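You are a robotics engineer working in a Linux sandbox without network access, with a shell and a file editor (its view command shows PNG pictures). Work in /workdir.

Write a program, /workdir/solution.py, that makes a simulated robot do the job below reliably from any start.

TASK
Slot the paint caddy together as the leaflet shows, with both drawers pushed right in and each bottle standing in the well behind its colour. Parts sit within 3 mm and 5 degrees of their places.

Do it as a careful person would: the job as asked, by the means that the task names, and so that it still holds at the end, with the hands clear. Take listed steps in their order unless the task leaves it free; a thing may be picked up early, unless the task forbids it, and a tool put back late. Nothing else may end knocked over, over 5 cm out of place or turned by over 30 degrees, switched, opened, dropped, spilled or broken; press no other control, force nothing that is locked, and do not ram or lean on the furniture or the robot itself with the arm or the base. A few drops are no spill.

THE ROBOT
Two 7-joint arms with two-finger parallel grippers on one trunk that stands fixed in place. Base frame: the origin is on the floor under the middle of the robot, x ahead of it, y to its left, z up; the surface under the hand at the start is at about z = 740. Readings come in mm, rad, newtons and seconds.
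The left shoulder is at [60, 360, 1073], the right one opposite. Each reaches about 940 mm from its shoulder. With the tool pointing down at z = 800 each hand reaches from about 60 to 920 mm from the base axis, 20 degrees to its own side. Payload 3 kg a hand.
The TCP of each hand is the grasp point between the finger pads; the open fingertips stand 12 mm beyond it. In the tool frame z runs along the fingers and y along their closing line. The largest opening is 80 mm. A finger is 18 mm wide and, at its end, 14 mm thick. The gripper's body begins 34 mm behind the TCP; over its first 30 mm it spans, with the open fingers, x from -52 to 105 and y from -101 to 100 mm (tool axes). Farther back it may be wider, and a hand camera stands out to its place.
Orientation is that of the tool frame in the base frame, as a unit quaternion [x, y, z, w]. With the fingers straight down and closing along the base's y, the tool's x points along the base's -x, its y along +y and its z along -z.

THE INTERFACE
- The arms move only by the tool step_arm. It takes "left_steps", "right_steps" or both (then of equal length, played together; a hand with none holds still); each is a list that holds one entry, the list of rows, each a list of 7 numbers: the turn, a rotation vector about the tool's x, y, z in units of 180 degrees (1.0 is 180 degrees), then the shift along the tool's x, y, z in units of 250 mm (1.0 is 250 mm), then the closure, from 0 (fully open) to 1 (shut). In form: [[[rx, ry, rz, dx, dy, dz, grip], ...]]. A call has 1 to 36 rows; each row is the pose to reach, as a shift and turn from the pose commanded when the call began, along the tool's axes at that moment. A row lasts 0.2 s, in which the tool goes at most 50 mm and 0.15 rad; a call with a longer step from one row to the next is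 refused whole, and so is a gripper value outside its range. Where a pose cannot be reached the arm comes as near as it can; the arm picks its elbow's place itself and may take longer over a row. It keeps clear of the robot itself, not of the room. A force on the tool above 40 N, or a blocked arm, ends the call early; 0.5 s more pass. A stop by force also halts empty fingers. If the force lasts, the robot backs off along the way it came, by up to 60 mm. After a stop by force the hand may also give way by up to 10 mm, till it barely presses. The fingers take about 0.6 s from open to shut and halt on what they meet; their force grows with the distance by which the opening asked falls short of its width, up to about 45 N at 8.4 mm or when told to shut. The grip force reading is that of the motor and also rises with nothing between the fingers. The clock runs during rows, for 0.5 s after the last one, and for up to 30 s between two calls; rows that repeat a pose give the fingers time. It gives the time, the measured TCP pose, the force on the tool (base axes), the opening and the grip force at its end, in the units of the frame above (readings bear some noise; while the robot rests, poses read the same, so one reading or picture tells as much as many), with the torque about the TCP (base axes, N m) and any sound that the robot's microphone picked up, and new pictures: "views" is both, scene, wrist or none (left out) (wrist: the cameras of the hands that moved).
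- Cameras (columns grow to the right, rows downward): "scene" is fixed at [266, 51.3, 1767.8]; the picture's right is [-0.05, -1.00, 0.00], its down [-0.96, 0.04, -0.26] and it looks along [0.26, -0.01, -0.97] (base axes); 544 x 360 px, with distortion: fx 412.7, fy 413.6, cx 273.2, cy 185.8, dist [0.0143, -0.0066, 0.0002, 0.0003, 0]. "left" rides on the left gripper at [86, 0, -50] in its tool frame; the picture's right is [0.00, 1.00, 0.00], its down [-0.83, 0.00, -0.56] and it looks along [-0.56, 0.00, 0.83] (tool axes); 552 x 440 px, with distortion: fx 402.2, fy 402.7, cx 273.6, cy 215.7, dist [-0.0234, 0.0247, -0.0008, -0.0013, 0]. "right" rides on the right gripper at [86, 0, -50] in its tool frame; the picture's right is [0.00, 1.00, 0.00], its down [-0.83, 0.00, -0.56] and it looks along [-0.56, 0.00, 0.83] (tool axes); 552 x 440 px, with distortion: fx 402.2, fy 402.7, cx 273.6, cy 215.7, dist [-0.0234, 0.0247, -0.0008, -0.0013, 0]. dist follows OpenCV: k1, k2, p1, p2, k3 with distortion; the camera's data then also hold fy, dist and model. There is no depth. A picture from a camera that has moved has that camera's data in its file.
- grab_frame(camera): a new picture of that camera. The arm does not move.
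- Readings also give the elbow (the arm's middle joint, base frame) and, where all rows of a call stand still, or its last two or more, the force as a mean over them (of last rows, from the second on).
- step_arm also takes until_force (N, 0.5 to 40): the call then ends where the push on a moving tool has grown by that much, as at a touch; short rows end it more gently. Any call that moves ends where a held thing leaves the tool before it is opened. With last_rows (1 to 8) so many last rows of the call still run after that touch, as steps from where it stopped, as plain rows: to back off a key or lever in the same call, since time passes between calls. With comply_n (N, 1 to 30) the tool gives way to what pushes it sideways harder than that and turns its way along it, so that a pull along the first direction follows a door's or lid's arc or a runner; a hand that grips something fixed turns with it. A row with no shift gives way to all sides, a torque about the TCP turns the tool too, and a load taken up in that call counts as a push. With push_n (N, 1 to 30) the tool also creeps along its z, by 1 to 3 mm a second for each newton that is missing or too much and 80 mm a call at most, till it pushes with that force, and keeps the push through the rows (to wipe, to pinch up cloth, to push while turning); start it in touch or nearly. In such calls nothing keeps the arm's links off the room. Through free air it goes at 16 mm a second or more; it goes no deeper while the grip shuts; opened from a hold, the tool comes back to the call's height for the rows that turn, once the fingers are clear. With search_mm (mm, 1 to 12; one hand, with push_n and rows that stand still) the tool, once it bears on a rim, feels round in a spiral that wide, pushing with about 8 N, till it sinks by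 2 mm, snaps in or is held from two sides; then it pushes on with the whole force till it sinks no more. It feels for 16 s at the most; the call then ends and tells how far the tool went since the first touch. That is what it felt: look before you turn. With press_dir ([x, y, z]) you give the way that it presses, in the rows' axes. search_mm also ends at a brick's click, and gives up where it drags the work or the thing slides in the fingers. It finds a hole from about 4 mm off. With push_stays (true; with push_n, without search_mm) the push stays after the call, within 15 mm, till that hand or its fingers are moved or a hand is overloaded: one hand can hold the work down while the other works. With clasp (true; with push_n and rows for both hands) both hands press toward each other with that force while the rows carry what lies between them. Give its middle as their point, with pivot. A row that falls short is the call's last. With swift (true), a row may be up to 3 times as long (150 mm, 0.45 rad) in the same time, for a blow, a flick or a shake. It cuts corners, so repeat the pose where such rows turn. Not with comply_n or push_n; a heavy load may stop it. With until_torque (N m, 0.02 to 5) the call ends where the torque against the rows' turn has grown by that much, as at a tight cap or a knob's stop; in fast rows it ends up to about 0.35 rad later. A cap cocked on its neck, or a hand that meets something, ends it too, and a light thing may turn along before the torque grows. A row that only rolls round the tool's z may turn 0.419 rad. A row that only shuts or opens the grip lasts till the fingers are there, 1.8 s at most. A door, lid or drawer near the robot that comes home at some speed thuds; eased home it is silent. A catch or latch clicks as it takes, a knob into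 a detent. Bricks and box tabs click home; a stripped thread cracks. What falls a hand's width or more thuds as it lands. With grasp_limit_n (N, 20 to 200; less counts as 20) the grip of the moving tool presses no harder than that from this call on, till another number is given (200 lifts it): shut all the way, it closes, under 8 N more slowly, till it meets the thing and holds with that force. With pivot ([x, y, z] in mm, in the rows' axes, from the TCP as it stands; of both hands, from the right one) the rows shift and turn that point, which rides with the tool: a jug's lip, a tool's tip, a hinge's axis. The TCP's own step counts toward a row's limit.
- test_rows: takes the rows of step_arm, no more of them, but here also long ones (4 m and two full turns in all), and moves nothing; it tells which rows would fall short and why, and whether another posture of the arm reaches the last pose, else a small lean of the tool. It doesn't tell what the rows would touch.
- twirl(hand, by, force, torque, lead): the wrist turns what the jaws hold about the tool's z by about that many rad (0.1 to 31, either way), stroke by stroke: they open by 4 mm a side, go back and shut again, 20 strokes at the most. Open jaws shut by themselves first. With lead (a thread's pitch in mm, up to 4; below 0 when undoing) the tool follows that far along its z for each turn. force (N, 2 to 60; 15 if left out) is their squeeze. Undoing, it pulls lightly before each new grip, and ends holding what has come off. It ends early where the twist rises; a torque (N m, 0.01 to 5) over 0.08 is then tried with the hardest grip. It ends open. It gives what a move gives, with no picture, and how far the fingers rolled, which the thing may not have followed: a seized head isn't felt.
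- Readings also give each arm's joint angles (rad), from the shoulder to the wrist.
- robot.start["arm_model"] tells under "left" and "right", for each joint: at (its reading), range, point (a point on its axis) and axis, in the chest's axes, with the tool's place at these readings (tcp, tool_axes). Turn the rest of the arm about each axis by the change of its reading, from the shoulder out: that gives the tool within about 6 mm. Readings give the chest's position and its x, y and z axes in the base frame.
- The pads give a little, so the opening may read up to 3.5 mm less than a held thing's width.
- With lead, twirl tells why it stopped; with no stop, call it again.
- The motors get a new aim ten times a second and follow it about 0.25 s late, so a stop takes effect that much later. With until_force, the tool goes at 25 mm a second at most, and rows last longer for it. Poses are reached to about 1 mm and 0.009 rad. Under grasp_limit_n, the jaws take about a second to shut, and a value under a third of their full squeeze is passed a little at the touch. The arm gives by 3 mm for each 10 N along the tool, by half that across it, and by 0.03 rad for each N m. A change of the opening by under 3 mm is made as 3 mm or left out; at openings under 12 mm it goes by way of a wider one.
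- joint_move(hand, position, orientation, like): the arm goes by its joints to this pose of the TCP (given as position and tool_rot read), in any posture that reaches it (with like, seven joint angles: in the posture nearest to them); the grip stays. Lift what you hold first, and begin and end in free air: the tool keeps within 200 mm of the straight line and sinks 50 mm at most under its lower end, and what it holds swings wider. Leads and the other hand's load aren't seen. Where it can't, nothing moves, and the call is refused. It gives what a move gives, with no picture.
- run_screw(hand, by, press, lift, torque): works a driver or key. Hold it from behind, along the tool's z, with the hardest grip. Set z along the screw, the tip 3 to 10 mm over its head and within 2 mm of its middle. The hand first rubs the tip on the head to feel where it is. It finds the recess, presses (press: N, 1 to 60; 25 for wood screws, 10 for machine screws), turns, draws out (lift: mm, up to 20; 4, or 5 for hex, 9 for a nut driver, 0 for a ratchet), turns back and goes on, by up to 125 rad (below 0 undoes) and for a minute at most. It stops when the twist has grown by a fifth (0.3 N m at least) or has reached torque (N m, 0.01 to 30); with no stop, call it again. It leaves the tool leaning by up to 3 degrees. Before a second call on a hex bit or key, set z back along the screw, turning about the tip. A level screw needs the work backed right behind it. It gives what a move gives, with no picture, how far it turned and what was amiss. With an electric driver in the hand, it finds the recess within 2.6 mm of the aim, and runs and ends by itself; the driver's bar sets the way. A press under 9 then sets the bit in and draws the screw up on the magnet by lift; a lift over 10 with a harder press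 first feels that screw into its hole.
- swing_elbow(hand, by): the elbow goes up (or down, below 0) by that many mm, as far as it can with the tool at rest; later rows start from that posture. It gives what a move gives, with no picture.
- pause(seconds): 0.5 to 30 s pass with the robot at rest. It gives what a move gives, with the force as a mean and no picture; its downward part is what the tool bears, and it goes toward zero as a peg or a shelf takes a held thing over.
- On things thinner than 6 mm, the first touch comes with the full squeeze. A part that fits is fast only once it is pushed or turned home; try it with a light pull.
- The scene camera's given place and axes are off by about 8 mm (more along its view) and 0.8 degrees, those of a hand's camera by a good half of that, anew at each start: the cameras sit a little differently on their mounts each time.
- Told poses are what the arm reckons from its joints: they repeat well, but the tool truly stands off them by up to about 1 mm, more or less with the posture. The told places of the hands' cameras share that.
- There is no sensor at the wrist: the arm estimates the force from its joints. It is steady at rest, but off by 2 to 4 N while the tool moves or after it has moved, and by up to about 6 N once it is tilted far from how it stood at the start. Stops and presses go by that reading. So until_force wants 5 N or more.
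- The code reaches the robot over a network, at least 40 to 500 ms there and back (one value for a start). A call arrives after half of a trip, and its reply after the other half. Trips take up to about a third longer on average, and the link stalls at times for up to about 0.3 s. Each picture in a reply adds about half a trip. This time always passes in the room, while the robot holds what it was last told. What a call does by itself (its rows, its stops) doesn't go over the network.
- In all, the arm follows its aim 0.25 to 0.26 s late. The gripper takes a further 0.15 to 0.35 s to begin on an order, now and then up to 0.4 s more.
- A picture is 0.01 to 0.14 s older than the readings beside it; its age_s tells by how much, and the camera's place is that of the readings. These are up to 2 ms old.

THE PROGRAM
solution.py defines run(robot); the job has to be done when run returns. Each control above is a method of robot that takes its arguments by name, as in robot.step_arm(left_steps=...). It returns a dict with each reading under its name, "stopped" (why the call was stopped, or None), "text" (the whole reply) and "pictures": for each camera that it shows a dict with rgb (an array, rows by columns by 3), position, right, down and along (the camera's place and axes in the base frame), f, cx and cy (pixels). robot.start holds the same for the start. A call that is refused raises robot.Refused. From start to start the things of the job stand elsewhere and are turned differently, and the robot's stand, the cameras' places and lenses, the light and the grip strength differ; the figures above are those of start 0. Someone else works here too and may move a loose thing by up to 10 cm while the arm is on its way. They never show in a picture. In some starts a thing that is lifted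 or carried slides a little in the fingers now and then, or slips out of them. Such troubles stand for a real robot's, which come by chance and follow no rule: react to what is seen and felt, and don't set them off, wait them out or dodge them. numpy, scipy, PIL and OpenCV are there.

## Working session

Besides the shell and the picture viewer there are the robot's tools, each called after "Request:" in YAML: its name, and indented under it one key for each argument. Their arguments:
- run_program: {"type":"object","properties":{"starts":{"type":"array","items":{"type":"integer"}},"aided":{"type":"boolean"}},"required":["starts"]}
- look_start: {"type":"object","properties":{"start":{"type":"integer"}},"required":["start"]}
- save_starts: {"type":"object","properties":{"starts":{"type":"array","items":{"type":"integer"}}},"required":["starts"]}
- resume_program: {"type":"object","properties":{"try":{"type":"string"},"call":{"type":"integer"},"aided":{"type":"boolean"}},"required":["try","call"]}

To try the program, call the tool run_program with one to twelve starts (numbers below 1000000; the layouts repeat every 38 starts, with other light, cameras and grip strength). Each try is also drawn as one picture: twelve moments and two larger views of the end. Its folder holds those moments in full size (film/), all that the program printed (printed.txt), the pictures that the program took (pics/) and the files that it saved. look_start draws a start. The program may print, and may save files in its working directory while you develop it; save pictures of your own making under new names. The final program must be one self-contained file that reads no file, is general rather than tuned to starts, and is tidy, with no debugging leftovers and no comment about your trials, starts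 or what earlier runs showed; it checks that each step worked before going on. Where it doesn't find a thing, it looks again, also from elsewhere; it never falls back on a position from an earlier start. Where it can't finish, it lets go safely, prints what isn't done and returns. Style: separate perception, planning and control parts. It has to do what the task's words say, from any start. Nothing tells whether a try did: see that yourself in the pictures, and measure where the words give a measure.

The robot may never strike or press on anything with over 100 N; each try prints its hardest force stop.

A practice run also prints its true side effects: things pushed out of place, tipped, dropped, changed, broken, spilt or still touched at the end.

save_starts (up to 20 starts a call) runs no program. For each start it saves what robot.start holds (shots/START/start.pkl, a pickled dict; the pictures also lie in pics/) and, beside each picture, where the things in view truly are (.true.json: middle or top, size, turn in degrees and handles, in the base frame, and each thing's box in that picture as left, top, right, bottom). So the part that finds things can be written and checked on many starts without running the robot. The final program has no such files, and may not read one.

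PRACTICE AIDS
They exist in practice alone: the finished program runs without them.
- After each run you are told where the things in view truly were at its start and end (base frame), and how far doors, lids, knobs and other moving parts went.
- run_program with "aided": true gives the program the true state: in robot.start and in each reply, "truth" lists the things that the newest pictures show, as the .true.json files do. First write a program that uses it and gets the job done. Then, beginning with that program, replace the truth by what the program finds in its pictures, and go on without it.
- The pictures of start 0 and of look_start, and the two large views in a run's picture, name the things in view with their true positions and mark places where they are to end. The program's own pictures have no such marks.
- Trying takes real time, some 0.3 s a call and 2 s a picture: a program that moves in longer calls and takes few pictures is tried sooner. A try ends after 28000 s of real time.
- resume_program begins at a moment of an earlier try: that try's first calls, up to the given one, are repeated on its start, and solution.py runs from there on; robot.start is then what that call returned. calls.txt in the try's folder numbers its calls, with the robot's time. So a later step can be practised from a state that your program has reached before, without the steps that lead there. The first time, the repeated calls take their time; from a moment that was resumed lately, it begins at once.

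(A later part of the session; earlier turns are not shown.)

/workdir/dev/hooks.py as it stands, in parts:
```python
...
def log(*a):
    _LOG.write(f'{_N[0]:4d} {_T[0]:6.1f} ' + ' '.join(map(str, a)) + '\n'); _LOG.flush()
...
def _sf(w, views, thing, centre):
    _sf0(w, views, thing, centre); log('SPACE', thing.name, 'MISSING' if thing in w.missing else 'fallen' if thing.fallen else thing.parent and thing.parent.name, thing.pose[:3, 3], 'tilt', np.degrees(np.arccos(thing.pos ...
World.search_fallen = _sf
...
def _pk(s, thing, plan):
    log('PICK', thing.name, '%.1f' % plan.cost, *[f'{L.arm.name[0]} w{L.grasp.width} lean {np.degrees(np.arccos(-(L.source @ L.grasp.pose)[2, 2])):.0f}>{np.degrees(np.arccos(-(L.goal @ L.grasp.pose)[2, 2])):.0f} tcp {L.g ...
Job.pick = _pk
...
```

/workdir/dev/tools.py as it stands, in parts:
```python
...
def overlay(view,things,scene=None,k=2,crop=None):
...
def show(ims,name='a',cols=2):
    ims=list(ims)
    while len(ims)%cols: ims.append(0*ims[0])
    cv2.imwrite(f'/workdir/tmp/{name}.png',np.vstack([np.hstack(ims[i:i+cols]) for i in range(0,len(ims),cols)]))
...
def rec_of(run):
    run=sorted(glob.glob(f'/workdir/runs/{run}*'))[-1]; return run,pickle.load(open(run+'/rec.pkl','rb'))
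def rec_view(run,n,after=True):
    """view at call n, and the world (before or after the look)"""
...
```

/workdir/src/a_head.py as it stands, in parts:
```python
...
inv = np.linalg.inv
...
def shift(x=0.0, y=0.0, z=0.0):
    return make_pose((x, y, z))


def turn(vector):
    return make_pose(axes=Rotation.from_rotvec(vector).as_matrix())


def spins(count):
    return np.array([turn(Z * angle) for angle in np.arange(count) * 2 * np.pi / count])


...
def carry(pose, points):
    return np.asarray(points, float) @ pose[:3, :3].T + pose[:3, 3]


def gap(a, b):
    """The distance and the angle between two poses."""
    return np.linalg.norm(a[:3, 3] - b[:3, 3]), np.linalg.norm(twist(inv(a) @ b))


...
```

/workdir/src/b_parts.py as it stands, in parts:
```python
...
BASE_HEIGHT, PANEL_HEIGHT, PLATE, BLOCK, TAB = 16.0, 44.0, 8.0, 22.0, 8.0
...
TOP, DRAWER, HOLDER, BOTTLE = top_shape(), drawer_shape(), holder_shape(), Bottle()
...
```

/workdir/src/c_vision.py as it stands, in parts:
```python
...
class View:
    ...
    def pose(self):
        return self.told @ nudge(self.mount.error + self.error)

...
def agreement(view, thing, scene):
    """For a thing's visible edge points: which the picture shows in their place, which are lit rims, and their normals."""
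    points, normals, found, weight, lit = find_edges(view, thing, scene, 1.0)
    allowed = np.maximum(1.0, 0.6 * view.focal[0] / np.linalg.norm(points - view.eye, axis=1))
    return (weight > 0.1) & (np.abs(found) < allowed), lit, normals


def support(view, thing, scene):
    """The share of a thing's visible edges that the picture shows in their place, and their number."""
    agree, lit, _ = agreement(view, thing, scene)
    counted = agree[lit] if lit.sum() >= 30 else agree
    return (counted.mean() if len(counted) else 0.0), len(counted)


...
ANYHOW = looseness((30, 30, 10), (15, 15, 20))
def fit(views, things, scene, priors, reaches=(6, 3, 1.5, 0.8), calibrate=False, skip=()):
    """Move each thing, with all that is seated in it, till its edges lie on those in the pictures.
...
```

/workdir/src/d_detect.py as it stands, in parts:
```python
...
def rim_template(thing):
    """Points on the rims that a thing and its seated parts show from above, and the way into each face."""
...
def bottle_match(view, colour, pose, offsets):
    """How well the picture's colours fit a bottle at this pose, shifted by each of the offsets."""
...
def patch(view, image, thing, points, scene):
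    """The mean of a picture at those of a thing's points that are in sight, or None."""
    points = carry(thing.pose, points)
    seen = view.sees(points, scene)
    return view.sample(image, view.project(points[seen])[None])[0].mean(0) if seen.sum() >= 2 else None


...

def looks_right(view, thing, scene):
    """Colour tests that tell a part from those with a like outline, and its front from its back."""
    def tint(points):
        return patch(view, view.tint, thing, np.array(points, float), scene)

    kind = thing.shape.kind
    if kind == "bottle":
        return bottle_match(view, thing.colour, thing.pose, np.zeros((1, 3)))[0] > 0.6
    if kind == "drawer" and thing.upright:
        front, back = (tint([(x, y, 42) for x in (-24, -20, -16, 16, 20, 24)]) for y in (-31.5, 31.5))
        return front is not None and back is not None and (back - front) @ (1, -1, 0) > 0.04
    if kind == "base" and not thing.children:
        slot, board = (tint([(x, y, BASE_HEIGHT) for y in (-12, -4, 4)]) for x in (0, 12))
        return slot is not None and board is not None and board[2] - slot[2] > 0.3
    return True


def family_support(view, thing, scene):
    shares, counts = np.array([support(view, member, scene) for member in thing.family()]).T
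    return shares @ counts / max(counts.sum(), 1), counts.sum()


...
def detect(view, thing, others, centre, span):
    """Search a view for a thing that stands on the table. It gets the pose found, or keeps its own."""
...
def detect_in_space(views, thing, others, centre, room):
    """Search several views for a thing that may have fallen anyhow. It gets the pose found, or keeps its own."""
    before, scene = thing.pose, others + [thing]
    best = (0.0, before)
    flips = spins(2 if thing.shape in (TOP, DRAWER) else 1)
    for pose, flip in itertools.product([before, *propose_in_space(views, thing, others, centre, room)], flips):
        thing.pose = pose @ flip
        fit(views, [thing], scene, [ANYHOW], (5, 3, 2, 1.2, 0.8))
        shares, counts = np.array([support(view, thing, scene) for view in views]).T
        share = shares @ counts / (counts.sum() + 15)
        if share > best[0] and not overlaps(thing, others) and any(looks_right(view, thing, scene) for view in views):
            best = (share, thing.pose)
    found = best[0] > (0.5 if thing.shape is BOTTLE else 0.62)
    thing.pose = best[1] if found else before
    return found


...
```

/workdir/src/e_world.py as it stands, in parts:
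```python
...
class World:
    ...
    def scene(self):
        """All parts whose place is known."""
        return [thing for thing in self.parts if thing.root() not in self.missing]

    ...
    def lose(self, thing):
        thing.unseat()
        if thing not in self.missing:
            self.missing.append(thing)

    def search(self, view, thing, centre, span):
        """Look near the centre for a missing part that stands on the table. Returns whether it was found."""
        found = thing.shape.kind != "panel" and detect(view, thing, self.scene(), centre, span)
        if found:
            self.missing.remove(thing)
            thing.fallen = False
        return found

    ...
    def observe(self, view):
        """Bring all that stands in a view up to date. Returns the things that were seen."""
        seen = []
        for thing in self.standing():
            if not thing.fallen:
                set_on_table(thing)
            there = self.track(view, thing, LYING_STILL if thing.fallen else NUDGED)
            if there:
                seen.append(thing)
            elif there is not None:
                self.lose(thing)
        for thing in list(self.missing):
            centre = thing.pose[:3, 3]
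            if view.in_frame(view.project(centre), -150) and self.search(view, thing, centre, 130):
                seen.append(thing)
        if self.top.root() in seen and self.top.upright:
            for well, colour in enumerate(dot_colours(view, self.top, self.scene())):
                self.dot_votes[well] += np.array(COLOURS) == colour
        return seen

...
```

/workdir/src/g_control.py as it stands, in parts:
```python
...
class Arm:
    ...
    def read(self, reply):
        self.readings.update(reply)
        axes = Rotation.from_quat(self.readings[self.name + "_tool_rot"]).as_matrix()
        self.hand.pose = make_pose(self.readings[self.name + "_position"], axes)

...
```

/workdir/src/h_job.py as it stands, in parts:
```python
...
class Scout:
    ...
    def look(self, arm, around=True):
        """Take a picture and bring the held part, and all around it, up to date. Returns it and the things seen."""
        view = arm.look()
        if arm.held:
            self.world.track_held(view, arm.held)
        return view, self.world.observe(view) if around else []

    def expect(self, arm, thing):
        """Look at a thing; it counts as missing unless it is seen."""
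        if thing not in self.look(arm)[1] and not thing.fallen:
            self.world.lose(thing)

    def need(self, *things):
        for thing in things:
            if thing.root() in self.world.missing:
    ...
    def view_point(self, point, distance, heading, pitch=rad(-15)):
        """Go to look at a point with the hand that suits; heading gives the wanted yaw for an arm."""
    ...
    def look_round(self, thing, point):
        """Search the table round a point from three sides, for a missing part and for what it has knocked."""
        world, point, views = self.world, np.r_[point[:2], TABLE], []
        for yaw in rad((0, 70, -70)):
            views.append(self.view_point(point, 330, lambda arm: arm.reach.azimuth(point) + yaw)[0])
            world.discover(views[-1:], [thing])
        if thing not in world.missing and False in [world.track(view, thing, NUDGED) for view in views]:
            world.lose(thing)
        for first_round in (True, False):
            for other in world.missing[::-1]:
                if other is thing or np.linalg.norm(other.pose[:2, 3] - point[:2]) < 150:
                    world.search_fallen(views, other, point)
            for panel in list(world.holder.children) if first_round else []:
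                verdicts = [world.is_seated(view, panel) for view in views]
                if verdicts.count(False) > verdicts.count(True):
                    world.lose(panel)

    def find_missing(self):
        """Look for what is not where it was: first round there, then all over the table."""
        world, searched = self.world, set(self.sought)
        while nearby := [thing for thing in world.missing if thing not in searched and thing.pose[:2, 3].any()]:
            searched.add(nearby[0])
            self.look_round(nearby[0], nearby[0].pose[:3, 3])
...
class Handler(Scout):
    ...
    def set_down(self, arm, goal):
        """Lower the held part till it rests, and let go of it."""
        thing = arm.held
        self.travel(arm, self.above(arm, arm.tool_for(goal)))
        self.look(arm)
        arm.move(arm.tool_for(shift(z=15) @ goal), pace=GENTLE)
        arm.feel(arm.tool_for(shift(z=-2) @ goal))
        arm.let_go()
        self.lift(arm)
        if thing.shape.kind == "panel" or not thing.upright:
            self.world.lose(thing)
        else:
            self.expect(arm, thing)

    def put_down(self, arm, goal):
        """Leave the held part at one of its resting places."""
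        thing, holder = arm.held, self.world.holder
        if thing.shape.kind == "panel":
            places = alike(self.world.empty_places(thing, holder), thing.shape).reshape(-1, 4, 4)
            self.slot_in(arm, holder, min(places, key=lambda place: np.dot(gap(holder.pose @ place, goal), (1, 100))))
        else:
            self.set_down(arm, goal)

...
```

View /workdir/tmp/a.png

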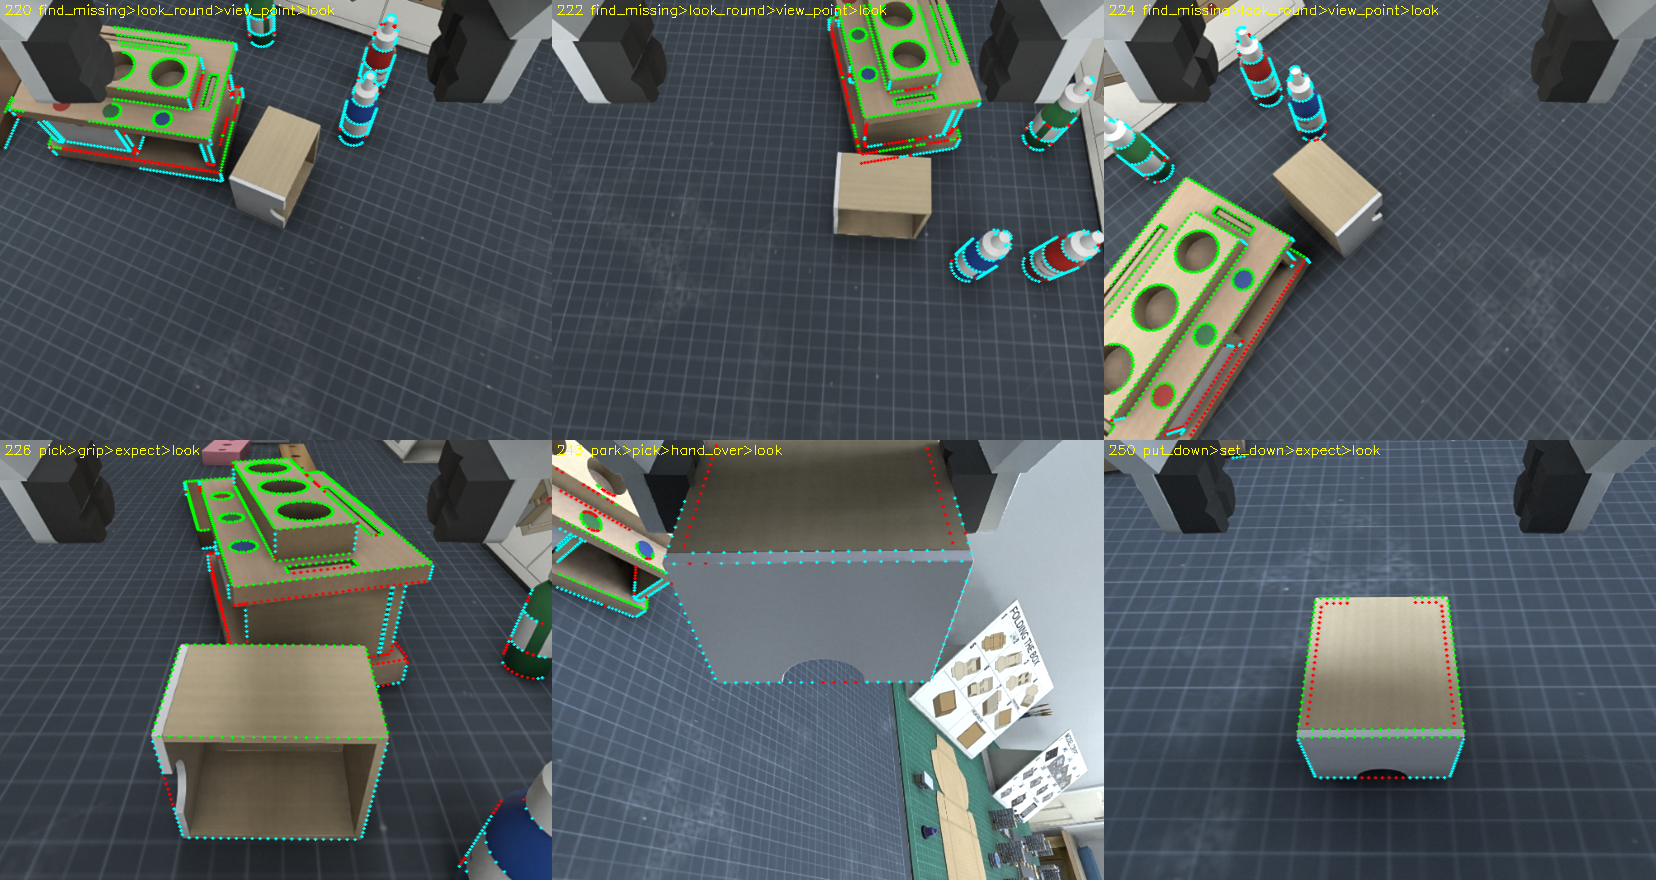

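```bash
cd /workdir && python - <<'E'
p='/workdir/src/d_detect.py'; s=open(p).read()
old=s[s.index('def looks_right(view'):s.index('def family_support(')]
new='''def drawer_attitude(views, drawer, scene):
    """Of the poses with a drawer's outline, the one whose open side and white front the views bear out best."""
    band = [(x, z) for x in (-29, 29) for z in (8, 21, 34)] + [(x, z) for x in (-24, -17, 17, 24) for z in (0, 42)]
    front = np.array([(x, -31.5, z) for x, z in band] + [(x, -33, z) for x in (-15, 15) for z in (12, 26)])
    before, merits = drawer.pose, []
    poses = [before @ shift(z=21) @ turn(np.pi * axis) @ shift(z=-21) for axis in (0 * X, X, Y, Z)]
    for drawer.pose in poses:
        edges = np.concatenate([agreement(view, drawer, scene)[0] for view in views])
        tints = [(end, patch(view, view.tint, drawer, front * (1, end, 1), scene)) for view in views for end in (1, -1)]
        white = sum(end * (0.18 - tint[0] + tint[1]) for end, tint in tints if tint is not None)
        merits.append((2 * edges.sum() - len(edges)) / 200 + white)
    drawer.pose = before
    return poses[np.argmax(merits)]


def looks_right(view, thing, scene):
    """Tests that tell a part from those with a like outline, and its front from its back."""
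    def tint(points):
        return patch(view, view.tint, thing, np.array(points, float), scene)

    kind = thing.shape.kind
    if kind == "bottle":
        return bottle_match(view, thing.colour, thing.pose, np.zeros((1, 3)))[0] > 0.6
    if kind == "drawer" and thing.upright:
        front, back = (tint([(x, y, 42) for x in (-24, -20, -16, 16, 20, 24)]) for y in (-31.5, 31.5))
        white = front is not None and back is not None and (back - front) @ (1, -1, 0) > 0.04
        return white and np.allclose(drawer_attitude([view], thing, scene), thing.pose)
    if kind == "base" and not thing.children:
        slot, board = (tint([(x, y, BASE_HEIGHT) for y in (-12, -4, 4)]) for x in (0, 12))
        return slot is not None and board is not None and board[2] - slot[2] > 0.3
    return True


'''
s=s.replace(old,new)
s=s.replace('''    flips = spins(2 if thing.shape in (TOP, DRAWER) else 1)
''','''    flips = spins(2 if thing.shape is TOP else 1)
''')
s=s.replace('''        fit(views, [thing], scene, [ANYHOW], (5, 3, 2, 1.2, 0.8))
        shares,''','''        fit(views, [thing], scene, [ANYHOW], (5, 3, 2, 1.2, 0.8))
        if thing.shape is DRAWER:
            thing.pose = drawer_attitude(views, thing, scene)
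            fit(views, [thing], scene, [ANYHOW], (2, 1.2, 0.8))
        shares,''')
open(p,'w').write(s)
E
cat > dev/e16.py <<'E'
exec(open('/workdir/dev/tools.py').read())
run='021_start16'
vs=[rec_view(run,n,False)[0] for n in (220,222,224)]; w=rec_view(run,224,True)[1]; d=[t for t in w.drawers if t in w.missing][0]
for sub in ([0,1,2],[0,2],[0,1],[1,2]):
    d.pose=shift(640,-150,900); ok=detect_in_space([vs[k] for k in sub],d,w.scene(),np.array([640,-150,740]),w.room); print(ok,carry(d.pose,(0,0,21)),'open',d.pose[:3,2],'back',d.pose[:3,1])
v,w=rec_view(run,250,True); d=[t for t in w.drawers if t.parent is None][0]; print(drawer_attitude([v],d,w.scene())[:3,1:3].T, d.pose[:3,1:3].T); w.lose(d); print('standing?',detect(v,d,w.scene(),d.pose[:3,3],130))
bad=n=0
for path in sorted(glob.glob('/workdir/runs/02[01]*')):
    run=os.path.basename(path)
    if run=='021_start16': continue
    for r in rec_of(run)[1]['views'][::4]:
        if r[12] is None: continue
        v,w=rec_view(run,r[2],True)
        for d in w.drawers:
            if d.parent is None and d not in w.missing and not d.fallen:
                sh,c=support(v,d,w.scene())
                if c>=0.6*len(rim_template(d)) and sh>.7:
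                    n+=1; P=drawer_attitude([v],d,w.scene())
                    if not np.allclose(P,d.pose): bad+=1; print(run,r[2],(inv(d.pose)@P).diagonal().round(),sh,c)
print(bad,n)
E
timeout 500 python dev/e16.py
```

```text
True [ 651.47 -106.19  768.69] open [0.01 1.   0.01] back [ 1.   -0.01  0.01]
True [ 651.17 -106.06  769.22] open [0.01 1.   0.01] back [ 1.   -0.02  0.01]
True [651.8  -99.84 775.81] open [ 0.01 -0.04 -1.  ] back [ 1.   -0.02  0.01]
True [ 651.55 -106.22  768.78] open [0.01 1.   0.01] back [ 1.   -0.01  0.01]
[[ 1.  0. -0.]
 [-0.  0. -1.]] [[-1. -0.  0.]
 [ 0. -0.  1.]]
standing? False
020_start1 127 [-1. -1.  1.  1.] 1.0 63
021_start12 43 [-1. -1.  1.  1.] 1.0 54
2 32
```

```bash
cd /workdir && sed -n '/^class Shape/,/^class Thing/p' src/b_parts.py | head -150; cat > tmp/t1.py <<'E'
exec(open('/workdir/dev/tools.py').read())
run='021_start16'
vs=[rec_view(run,n,False)[0] for n in (220,222,224,226)]; w=rec_view(run,226,True)[1]; d=[t for t in w.drawers if t.parent is None][0]
p=d.pose; ims=[]
for ax in (0*X,X,Y,Z):
    d.pose=p@shift(z=21)@turn(np.pi*ax)@shift(z=-21); print(d.pose[:3,1],d.pose[:3,2],[(a.sum().item(),len(a)) for a in (agreement(v,d,w.scene())[0] for v in vs)])
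    if d.pose[1,2]<0 and d.pose[0,1]>0: ims=[overlay(v,[d],w.scene(),k=1.5) for v in (vs[1],vs[3])]
show(ims)
E
python tmp/t1.py
```

```text
class Shape:
    """A rigid part: boxes that fill it, and sample points along its square edges.

    Each sample has the normals and widths of its two faces, and a sign: 1 on a ridge, -1 in a fold.
    """

    def __init__(self, kind, boxes):
        self.kind = kind
        self.boxes = self.hiding = np.array(boxes)
        self.corners = self.landmarks = corners(self.boxes)
        self.symmetry = spins(1)
        self.samples = np.zeros((0, 12))

    def mismatch(self, a, b):
        """How far the part at one pose stands out from the part at another."""
        return np.linalg.norm(carry(a, self.landmarks)[:, None] - carry(b, self.landmarks), axis=2).min(1).max()

    def filling(self):
        """Points spread through the part."""
        return np.array([point for low, high in self.boxes for point in itertools.product(*(
            np.linspace(a + 3, b - 3, int((b - a) / 14) + 2) if b - a > 9 else [(a + b) / 2] for a, b in zip(low, high)))])

    def girdle(self):
        """Points that lie closely round the part, where it is widest."""
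        low, high = self.corners.min(0), self.corners.max(0)
        ring = np.array([(a, b) for a, b in itertools.product(np.linspace(-1, 1, 7), repeat=2) if max(abs(a), abs(b)) == 1])
        return np.insert(ring, (high - low).argmin(), 0, axis=1) * ((high - low) / 2 + 6) + (low + high) / 2

    def add_edge(self, start, end, normals, widths, sign=1):
        length = np.linalg.norm(end - start)
        count = max(1, round(length / (3 if length > 10 else 1.5)))
        for share in (np.arange(count) + 0.75) / (count + 0.5):
            row = np.r_[start + share * (end - start), normals[0], normals[1], widths, sign]
            self.samples = np.vstack([self.samples, row])

    def add_rim(self, outline, level, wall, facing=1, sign=1, axes=np.eye(3)):
        """Edges round a flat face; the outline runs anticlockwise round material, clockwise round a hole."""
        points = np.c_[outline, np.full(len(outline), level)] @ axes
        for start, end in zip(points, np.roll(points, -1, 0)):
            outward = unit(np.cross(end - start, np.cross(axes[0], axes[1])))
            self.add_edge(start, end, (facing * axes[2], outward), (20, wall), sign)

    def add_prism(self, outline, low, high, on_face=False, axes=np.eye(3)):
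        """Edges of an extruded outline, which may stand on another face of the part."""
        self.add_rim(outline, high, high - low, axes=axes)
        self.add_rim(outline, low, high - low, *((1, -1) if on_face else (-1, 1)), axes=axes)
        points = np.c_[outline, np.zeros(len(outline))] @ axes
        normal = np.cross(axes[0], axes[1])
        for before, point, after in zip(np.roll(points, 1, 0), points, np.roll(points, -1, 0)):
            sides = np.array([point - before, after - point])
            self.add_edge(point + low * axes[2], point + high * axes[2], unit(np.cross(sides, normal)),
                          np.linalg.norm(sides, axis=1), np.sign(np.cross(*sides) @ normal))

    def edges(self, eye, up):
        """The edges that face the eye: points, tangents, and for the rim of a lit face the way into it."""
        points, normals = self.samples[:, :3], self.samples[:, 3:9].reshape(-1, 2, 3)
        widths, ridge = self.samples[:, 9:11], self.samples[:, 11] > 0
        distance = np.linalg.norm(eye - points, axis=1, keepdims=True)
        facing = np.einsum("nkj,nj->nk", normals, (eye - points) / distance)
        tangents = np.cross(normals[:, 0], normals[:, 1])
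        lit = (normals @ up > 0.7) & (facing > 0.1)
        inward = -self.samples[:, 11:] * (lit[:, :, None] * normals[:, ::-1]).sum(1)
        broad = (facing * widths / distance).max(1) > 0.016
        outline = ridge & ((facing > 0).sum(1) == 1) & (broad | (np.abs(tangents @ up) > 0.5))
        crease = ridge & (facing > 0.2).all(1)
        keep = lit.any(1) & (ridge | (facing > 0.1).all(1)) | outline | crease
        return points[keep], tangents[keep], inward[keep]


class Bottle(Shape):
    """A turned part, whose edges depend on where it is seen from."""

    PROFILE = np.array([(12, 3), (12, 46), (8, 54), (8.8, 54), (8.8, 64), (5, 67), (3.5, 78)], float)

    def __init__(self):
        super().__init__("bottle", [box(24, 24, (0, 50)), box(18, 18, (50, 65)), box(9, 9, (65, 78))])
        self.hiding = self.boxes * (0.7, 0.7, 1)
        self.landmarks = np.outer((0, 78), Z)
        self.symmetry = spins(24)

    def edges(self, eye, up):
        toward = unit([eye[0], eye[1], 0])
        across = np.cross(Z, toward)
        away = np.hypot(eye[0], eye[1])
        points, tangents = [], []
        for k in (0, 3, 5):
            (r0, z0), (r1, z1) = self.PROFILE[k:k + 2]
            slope = (r1 - r0) / (z1 - z0)
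            cosine = (r0 + slope * (eye[2] - z0)) / max(away, 1e-3)
            if abs(cosine) < 0.8:
                for side, z in itertools.product((-1, 1), np.arange(z0 + 1.5, z1 - 1, 2.0)):
                    spoke = cosine * toward + side * np.sqrt(1 - cosine ** 2) * across
                    points.append((r0 + slope * (z - z0)) * spoke + z * Z)
                    tangents.append(unit(slope * spoke + Z))
        for radius, z, side in ((3.5, 78, -1), (9, 64, -1), (9, 54, 1), (12.3, 35, 1), (12.3, 16.8, 1), (12, 2, 1)):
            for angle in np.linspace(-1, 1, 4 + int(radius / 2)):
                spoke = side * np.cos(angle) * toward + np.sin(angle) * across
                if side < 0 or away > 3 * radius:
                    points.append(radius * spoke + z * Z)
                    tangents.append(np.cross(Z, spoke))
        return np.array(points), np.array(tangents), np.zeros((len(points), 3))


BASE_HEIGHT, PANEL_HEIGHT, PLATE, BLOCK, TAB = 16.0, 44.0, 8.0, 22.0, 8.0
PANEL_LEVEL, TOP_LEVEL = BASE_HEIGHT + PANEL_HEIGHT / 2, BASE_HEIGHT + PANEL_HEIGHT
SLOT_X, SLOT_Y, BACK_SLOT_Y = (-66.0, 0.0, 66.0), -4.0, 33.0
WELL_X, WELL_Y, DOT_Y = (-38.0, 0.0, 38.0), -4.0, -32.5
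DRAWER_X, DRAWER_Y = (-33.0, 33.0), -3.0
HOLDER_Y = (-63.0, -21.0, 21.0, 63.0)


def slotted_board(kind, boxes, height, slots):
    shape = Shape(kind, boxes)
    shape.add_prism(rectangle(150, 86), 0, height)
    for x in slots:
        shape.add_rim(rectangle(6.5, 30.5, x, SLOT_Y)[::-1], height, 8)
    shape.add_rim(rectangle(80.5, 6.5, 0, BACK_SLOT_Y)[::-1], height, 8)
    return shape


def top_shape():
    block = box(114, (WELL_Y - 18, WELL_Y + 18), (PLATE, BLOCK))
    shape = slotted_board("top", [box(150, 86, (0, PLATE)), block], PLATE, SLOT_X[::2])
    shape.add_prism(rectangle(114, 36, 0, WELL_Y), PLATE, BLOCK, on_face=True)
    for x in WELL_X:
        shape.add_rim(circle(12.8, x, WELL_Y)[::-1], BLOCK, 15)
        shape.add_rim(circle(6.4, x, DOT_Y, 12)[::-1], PLATE, 1)
    return shape


def panel_shape(kind, length, tab):
    """A panel about its middle: x along it, y through it, z from one bevelled tab to the other."""
    shape = Shape(kind, [box(length, 6, PANEL_HEIGHT), box(tab, 6, 60)])
    shape.hiding = shape.boxes - [[[0]], [[2]]] * np.array([-Z, Z])
    shape.symmetry = np.vstack([spins(2), spins(2) @ turn(X * np.pi)])
    side = [(tab / 2, -28), (tab / 2, -22), (length / 2, -22), (length / 2, 22), (tab / 2, 22), (tab / 2, 28)]
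    shape.add_prism(np.vstack([side, -np.array(side)]), -3, 3, axes=np.array([X, Z, -Y]))
    shape.samples = shape.samples[np.abs(shape.samples[:, 2]) < 27.9]
    for face, end in itertools.product((-Y, Y), (-Z, Z)):
        middle = 3 * face + 28 * end
        shape.add_edge(middle - tab / 2 * X, middle + tab / 2 * X, (0.8 * face + 0.6 * end, face), (20, 20))
    return shape


def drawer_shape():
    """An open box; its white, notched front is toward -y."""
    walls = [box((26 * s, 29 * s), 66, (0, 42)) for s in (-1, 1)] + [box(58, (30, 33), (0, 42))]
    shape = Shape("drawer", walls + [box(58, (-33, -30), (0, 42)), box(58, 66, (0, 3))])
    shape.add_prism(rectangle(58, 66), 0, 42)
    shape.add_rim(rectangle(52, 60)[::-1], 42, 39)
[-1.    0.02 -0.  ] [0.02 1.   0.01] [(119, 124), (132, 132), (147, 152), (127, 132)]
[ 1.   -0.02  0.  ] [-0.02 -1.   -0.01] [(142, 152), (134, 163), (113, 115), (173, 177)]
[-1.    0.02 -0.  ] [-0.02 -1.   -0.01] [(140, 152), (134, 163), (119, 124), (171, 184)]
[ 1.   -0.02  0.  ] [0.02 1.   0.01] [(110, 115), (132, 132), (147, 152), (127, 132)]
```

View /workdir/tmp/a.png

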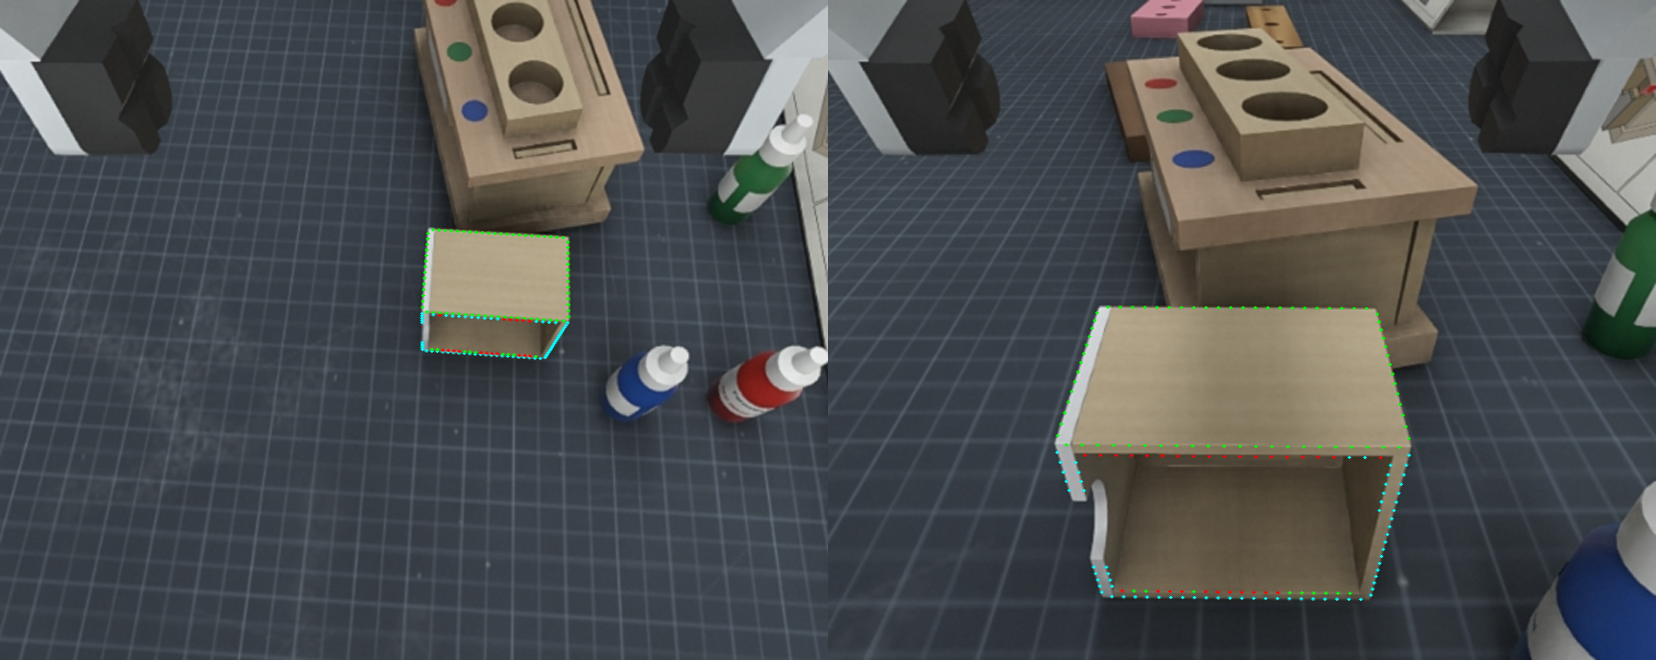

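```bash
cd /workdir && python - <<'E'
p='/workdir/src/d_detect.py'; s=open(p).read()
old=s[s.index('def drawer_attitude('):s.index('def looks_right(view')]
new='''def drawer_attitude(views, drawer, scene):
    """Of the poses with a drawer's outline, the one whose open side and white front the views bear out best."""
    band = np.array([(x, 0, z) for x in (-29, 29) for z in (8, 21, 34)] + [(x, 0, z) for x in (-27.5, 27.5) for z in (0, 42)])
    front = np.vstack([band - 31.5 * Y, [(x, -33, z) for x in (-15, 15) for z in (12, 26)]])
    before, merits = drawer.pose, np.array([0.06, 0, 0, 0])
    poses = [before @ shift(z=21) @ turn(np.pi * axis) @ shift(z=-21) for axis in (0 * X, X, Y, Z)]
    for (k, drawer.pose), view in itertools.product(enumerate(poses), views):
        if np.linalg.norm(view.eye - before[:3, 3]) < 260 or k % 3 == 0 or drawer.upright:
            pass
        edges = agreement(view, drawer, scene)[0]
        wood, *ends = (patch(view, view.tint, drawer, points, scene) for points in (band, front, front * (1, -1, 1)))
        white = [0 if wood is None or end is None else (wood - end) @ (1, -1, 0) for end in ends]
        merits[k] += (2 * edges.sum() - len(edges)) / 250 + white[0] - white[1]
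    drawer.pose = before
    return poses[merits.argmax()]


'''.replace('''        if np.linalg.norm(view.eye - before[:3, 3]) < 260 or k % 3 == 0 or drawer.upright:
            pass
''','')
s=s.replace(old,new)
open(p,'w').write(s)
p='/workdir/src/e_world.py'; s=open(p).read()
s=s.replace('''            if there:
                seen.append(thing)
''','''            if there:
                seen.append(thing)
                if thing.fallen and thing.shape is DRAWER and np.linalg.norm(view.eye - thing.pose[:3, 3]) < 240:
                    thing.pose = drawer_attitude([view], thing, self.scene())
''')
open(p,'w').write(s)
p='/workdir/src/h_job.py'; s=open(p).read()
s=s.replace('''                    world.lose(panel)

''','''                    world.lose(panel)
        if thing.shape is DRAWER and thing.fallen and thing not in world.missing:
            # Only a close look tells a drawer's open side from its bottom.
            for side in thing.pose[:3, 2] * [[1], [-1]]:
                self.view_point(carry(thing.pose, 21 * Z), 170, lambda _: np.arctan2(side[1], side[0]), 0.0)

''',1)
old=s[s.index('        if thing.shape.kind == "panel" or not thing.upright:\n            self.world.lose(thing)'):s.index('    def put_down(')]
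s=s.replace(old,'''        self.world.lose(thing)
        self.look(arm)

''')
open(p,'w').write(s)
E
cat >> dev/e16.py <<'E'
v,w=rec_view('021_start16',226,False); w.observe(v); d=[t for t in w.drawers if t.parent is None][0]; print(d.pose[:3,1:3].T)
E
timeout 500 python dev/e16.py
```

```text
True [ 651.47 -106.19  768.69] open [0.01 1.   0.01] back [ 1.   -0.01  0.01]
True [ 651.17 -106.06  769.22] open [0.01 1.   0.01] back [ 1.   -0.02  0.01]
True [651.8  -99.84 775.81] open [ 0.01 -0.04 -1.  ] back [ 1.   -0.02  0.01]
True [ 651.55 -106.22  768.78] open [0.01 1.   0.01] back [ 1.   -0.01  0.01]
[[ 1.  0. -0.]
 [-0.  0. -1.]] [[-1. -0.  0.]
 [ 0. -0.  1.]]
standing? False
0 32
[[ 1.   -0.02  0.  ]
 [-0.02 -1.   -0.01]]
```

```bash
cd /workdir && grep -n "def gap" -A5 src/a_head.py && grep -n "gap(" src/h_job.py src/g_control.py src/e_world.py
```

```text
77:def gap(a, b):
78-    """The distance and the angle between two poses."""
79-    return np.linalg.norm(a[:3, 3] - b[:3, 3]), np.linalg.norm(twist(inv(a) @ b))
80-
81-
82-def box(x, y, z):
src/h_job.py:160:        if root in world.missing or gap(planned, thing.pose)[0] > 10:
src/h_job.py:168:            if root in world.missing or gap(target, thing.pose @ grasp.pose)[0] > 5:
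src/h_job.py:220:            if gap(planned, frame.pose)[0] < 10:
src/h_job.py:282:            self.slot_in(arm, holder, min(places, key=lambda place: np.dot(gap(holder.pose @ place, goal), (1, 100))))
src/h_job.py:332:        if thing in world.missing or gap(planned, thing.pose)[0] > 10:
src/g_control.py:41:        return gap(self.pose, self.rest)[0] < 10
src/g_control.py:81:            if max(np.array(gap(last, waypoint)) / (0.1, 0.001)) > 1:
src/g_control.py:85:        distance, angle = gap(self.pose, waypoints[-1])
src/e_world.py:79:        return [place for place in places if all(gap(place, pose)[0] > 35 for pose in taken)]
src/e_world.py:151:        distance, angle = gap(thing.local, place)
```

```bash
cd /workdir && python - <<'E'
p='/workdir/src/a_head.py'; s=open(p).read()
s=s.replace('''def box(x, y, z):''','''def change(a, b):
    """One measure for both: a turn counts as much as it moves a point 40 mm off its axis."""
    return np.dot(gap(a, b), (1, 40))


def box(x, y, z):''',1); open(p,'w').write(s)
p='/workdir/src/h_job.py'; s=open(p).read()
s=s.replace("gap(planned, thing.pose)[0] > 10","change(planned, thing.pose) > 12").replace("gap(target, thing.pose @ grasp.pose)[0] > 5","change(target, thing.pose @ grasp.pose) > 7")
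s=s.replace("gap(planned, frame.pose)[0] < 10","change(planned, frame.pose) < 12").replace("np.dot(gap(holder.pose @ place, goal), (1, 100))","change(holder.pose @ place, goal)")
open(p,'w').write(s)
p='/workdir/src/g_control.py'; s=open(p).read()
s=s.replace("max(np.array(gap(last, waypoint)) / (0.1, 0.001)) > 1","change(last, waypoint) > 0.1"); open(p,'w').write(s)
E
sed -i 's/np.arccos(-(L.source @ L.grasp.pose)\[2, 2\])/np.arccos(np.clip(-(L.source @ L.grasp.pose)[2, 2],-1,1))/; s/np.arccos(-(L.goal @ L.grasp.pose)\[2, 2\])/np.arccos(np.clip(-(L.goal @ L.grasp.pose)[2, 2],-1,1))/; s/np.arccos(thing.pose\[2, 2\])/np.arccos(np.clip(thing.pose[2, 2],-1,1))/' dev/hooks.py
cat > dev/sum.py <<'E'
# sum.py run : per start, the truth at the last view of each part against its place in the base
exec(open('/workdir/dev/tools.py').read())
import re
for path in sorted(glob.glob(f'/workdir/runs/{sys.argv[1]}*'),key=lambda p:int(p.split('start')[-1])):
    L=open(path+'/log.txt').read().splitlines(); n=lambda k:sum(k in l for l in L)
    F=max((np.linalg.norm(eval(m.group(1))) for l in L if (m:=re.search(r'F (\[[^\]]*\])',l))),default=0)
    cpu=max((float(m.group(1)) for l in L if (m:=re.search(r'cpu([0-9.]+)',l))),default=0)
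    print(os.path.basename(path),'picks',n('PICK'),'hover',n('hover>expect')+n('enter_drawer>hover'),'setb',n('SETBACK'),'maxF %.0f'%F,'thud',n('thud'),'cpu',cpu,'drag',sum('push>feel' in l for l in L)//2,'slides',n('slide>grip>expect'),'bad confirm',sum('CONFIRM' in l and 'True' not in l for l in L))
E
python dev/sum.py 021; python dev/build.py
```

```text
Traceback (most recent call last):
  File "/workdir/dev/sum.py", line 6, in <module>
    F=max((np.linalg.norm(eval(m.group(1))) for l in L if (m:=re.search(r'F (\[[^\]]*\])',l))),default=0)
  File "/workdir/dev/sum.py", line 6, in <genexpr>
    F=max((np.linalg.norm(eval(m.group(1))) for l in L if (m:=re.search(r'F (\[[^\]]*\])',l))),default=0)
                          ~~~~^^^^^^^^^^^^
  File "<string>", line 1
    [933.  18.]
     ^^^^^^^^^
SyntaxError: invalid syntax. Perhaps you forgot a comma?
```

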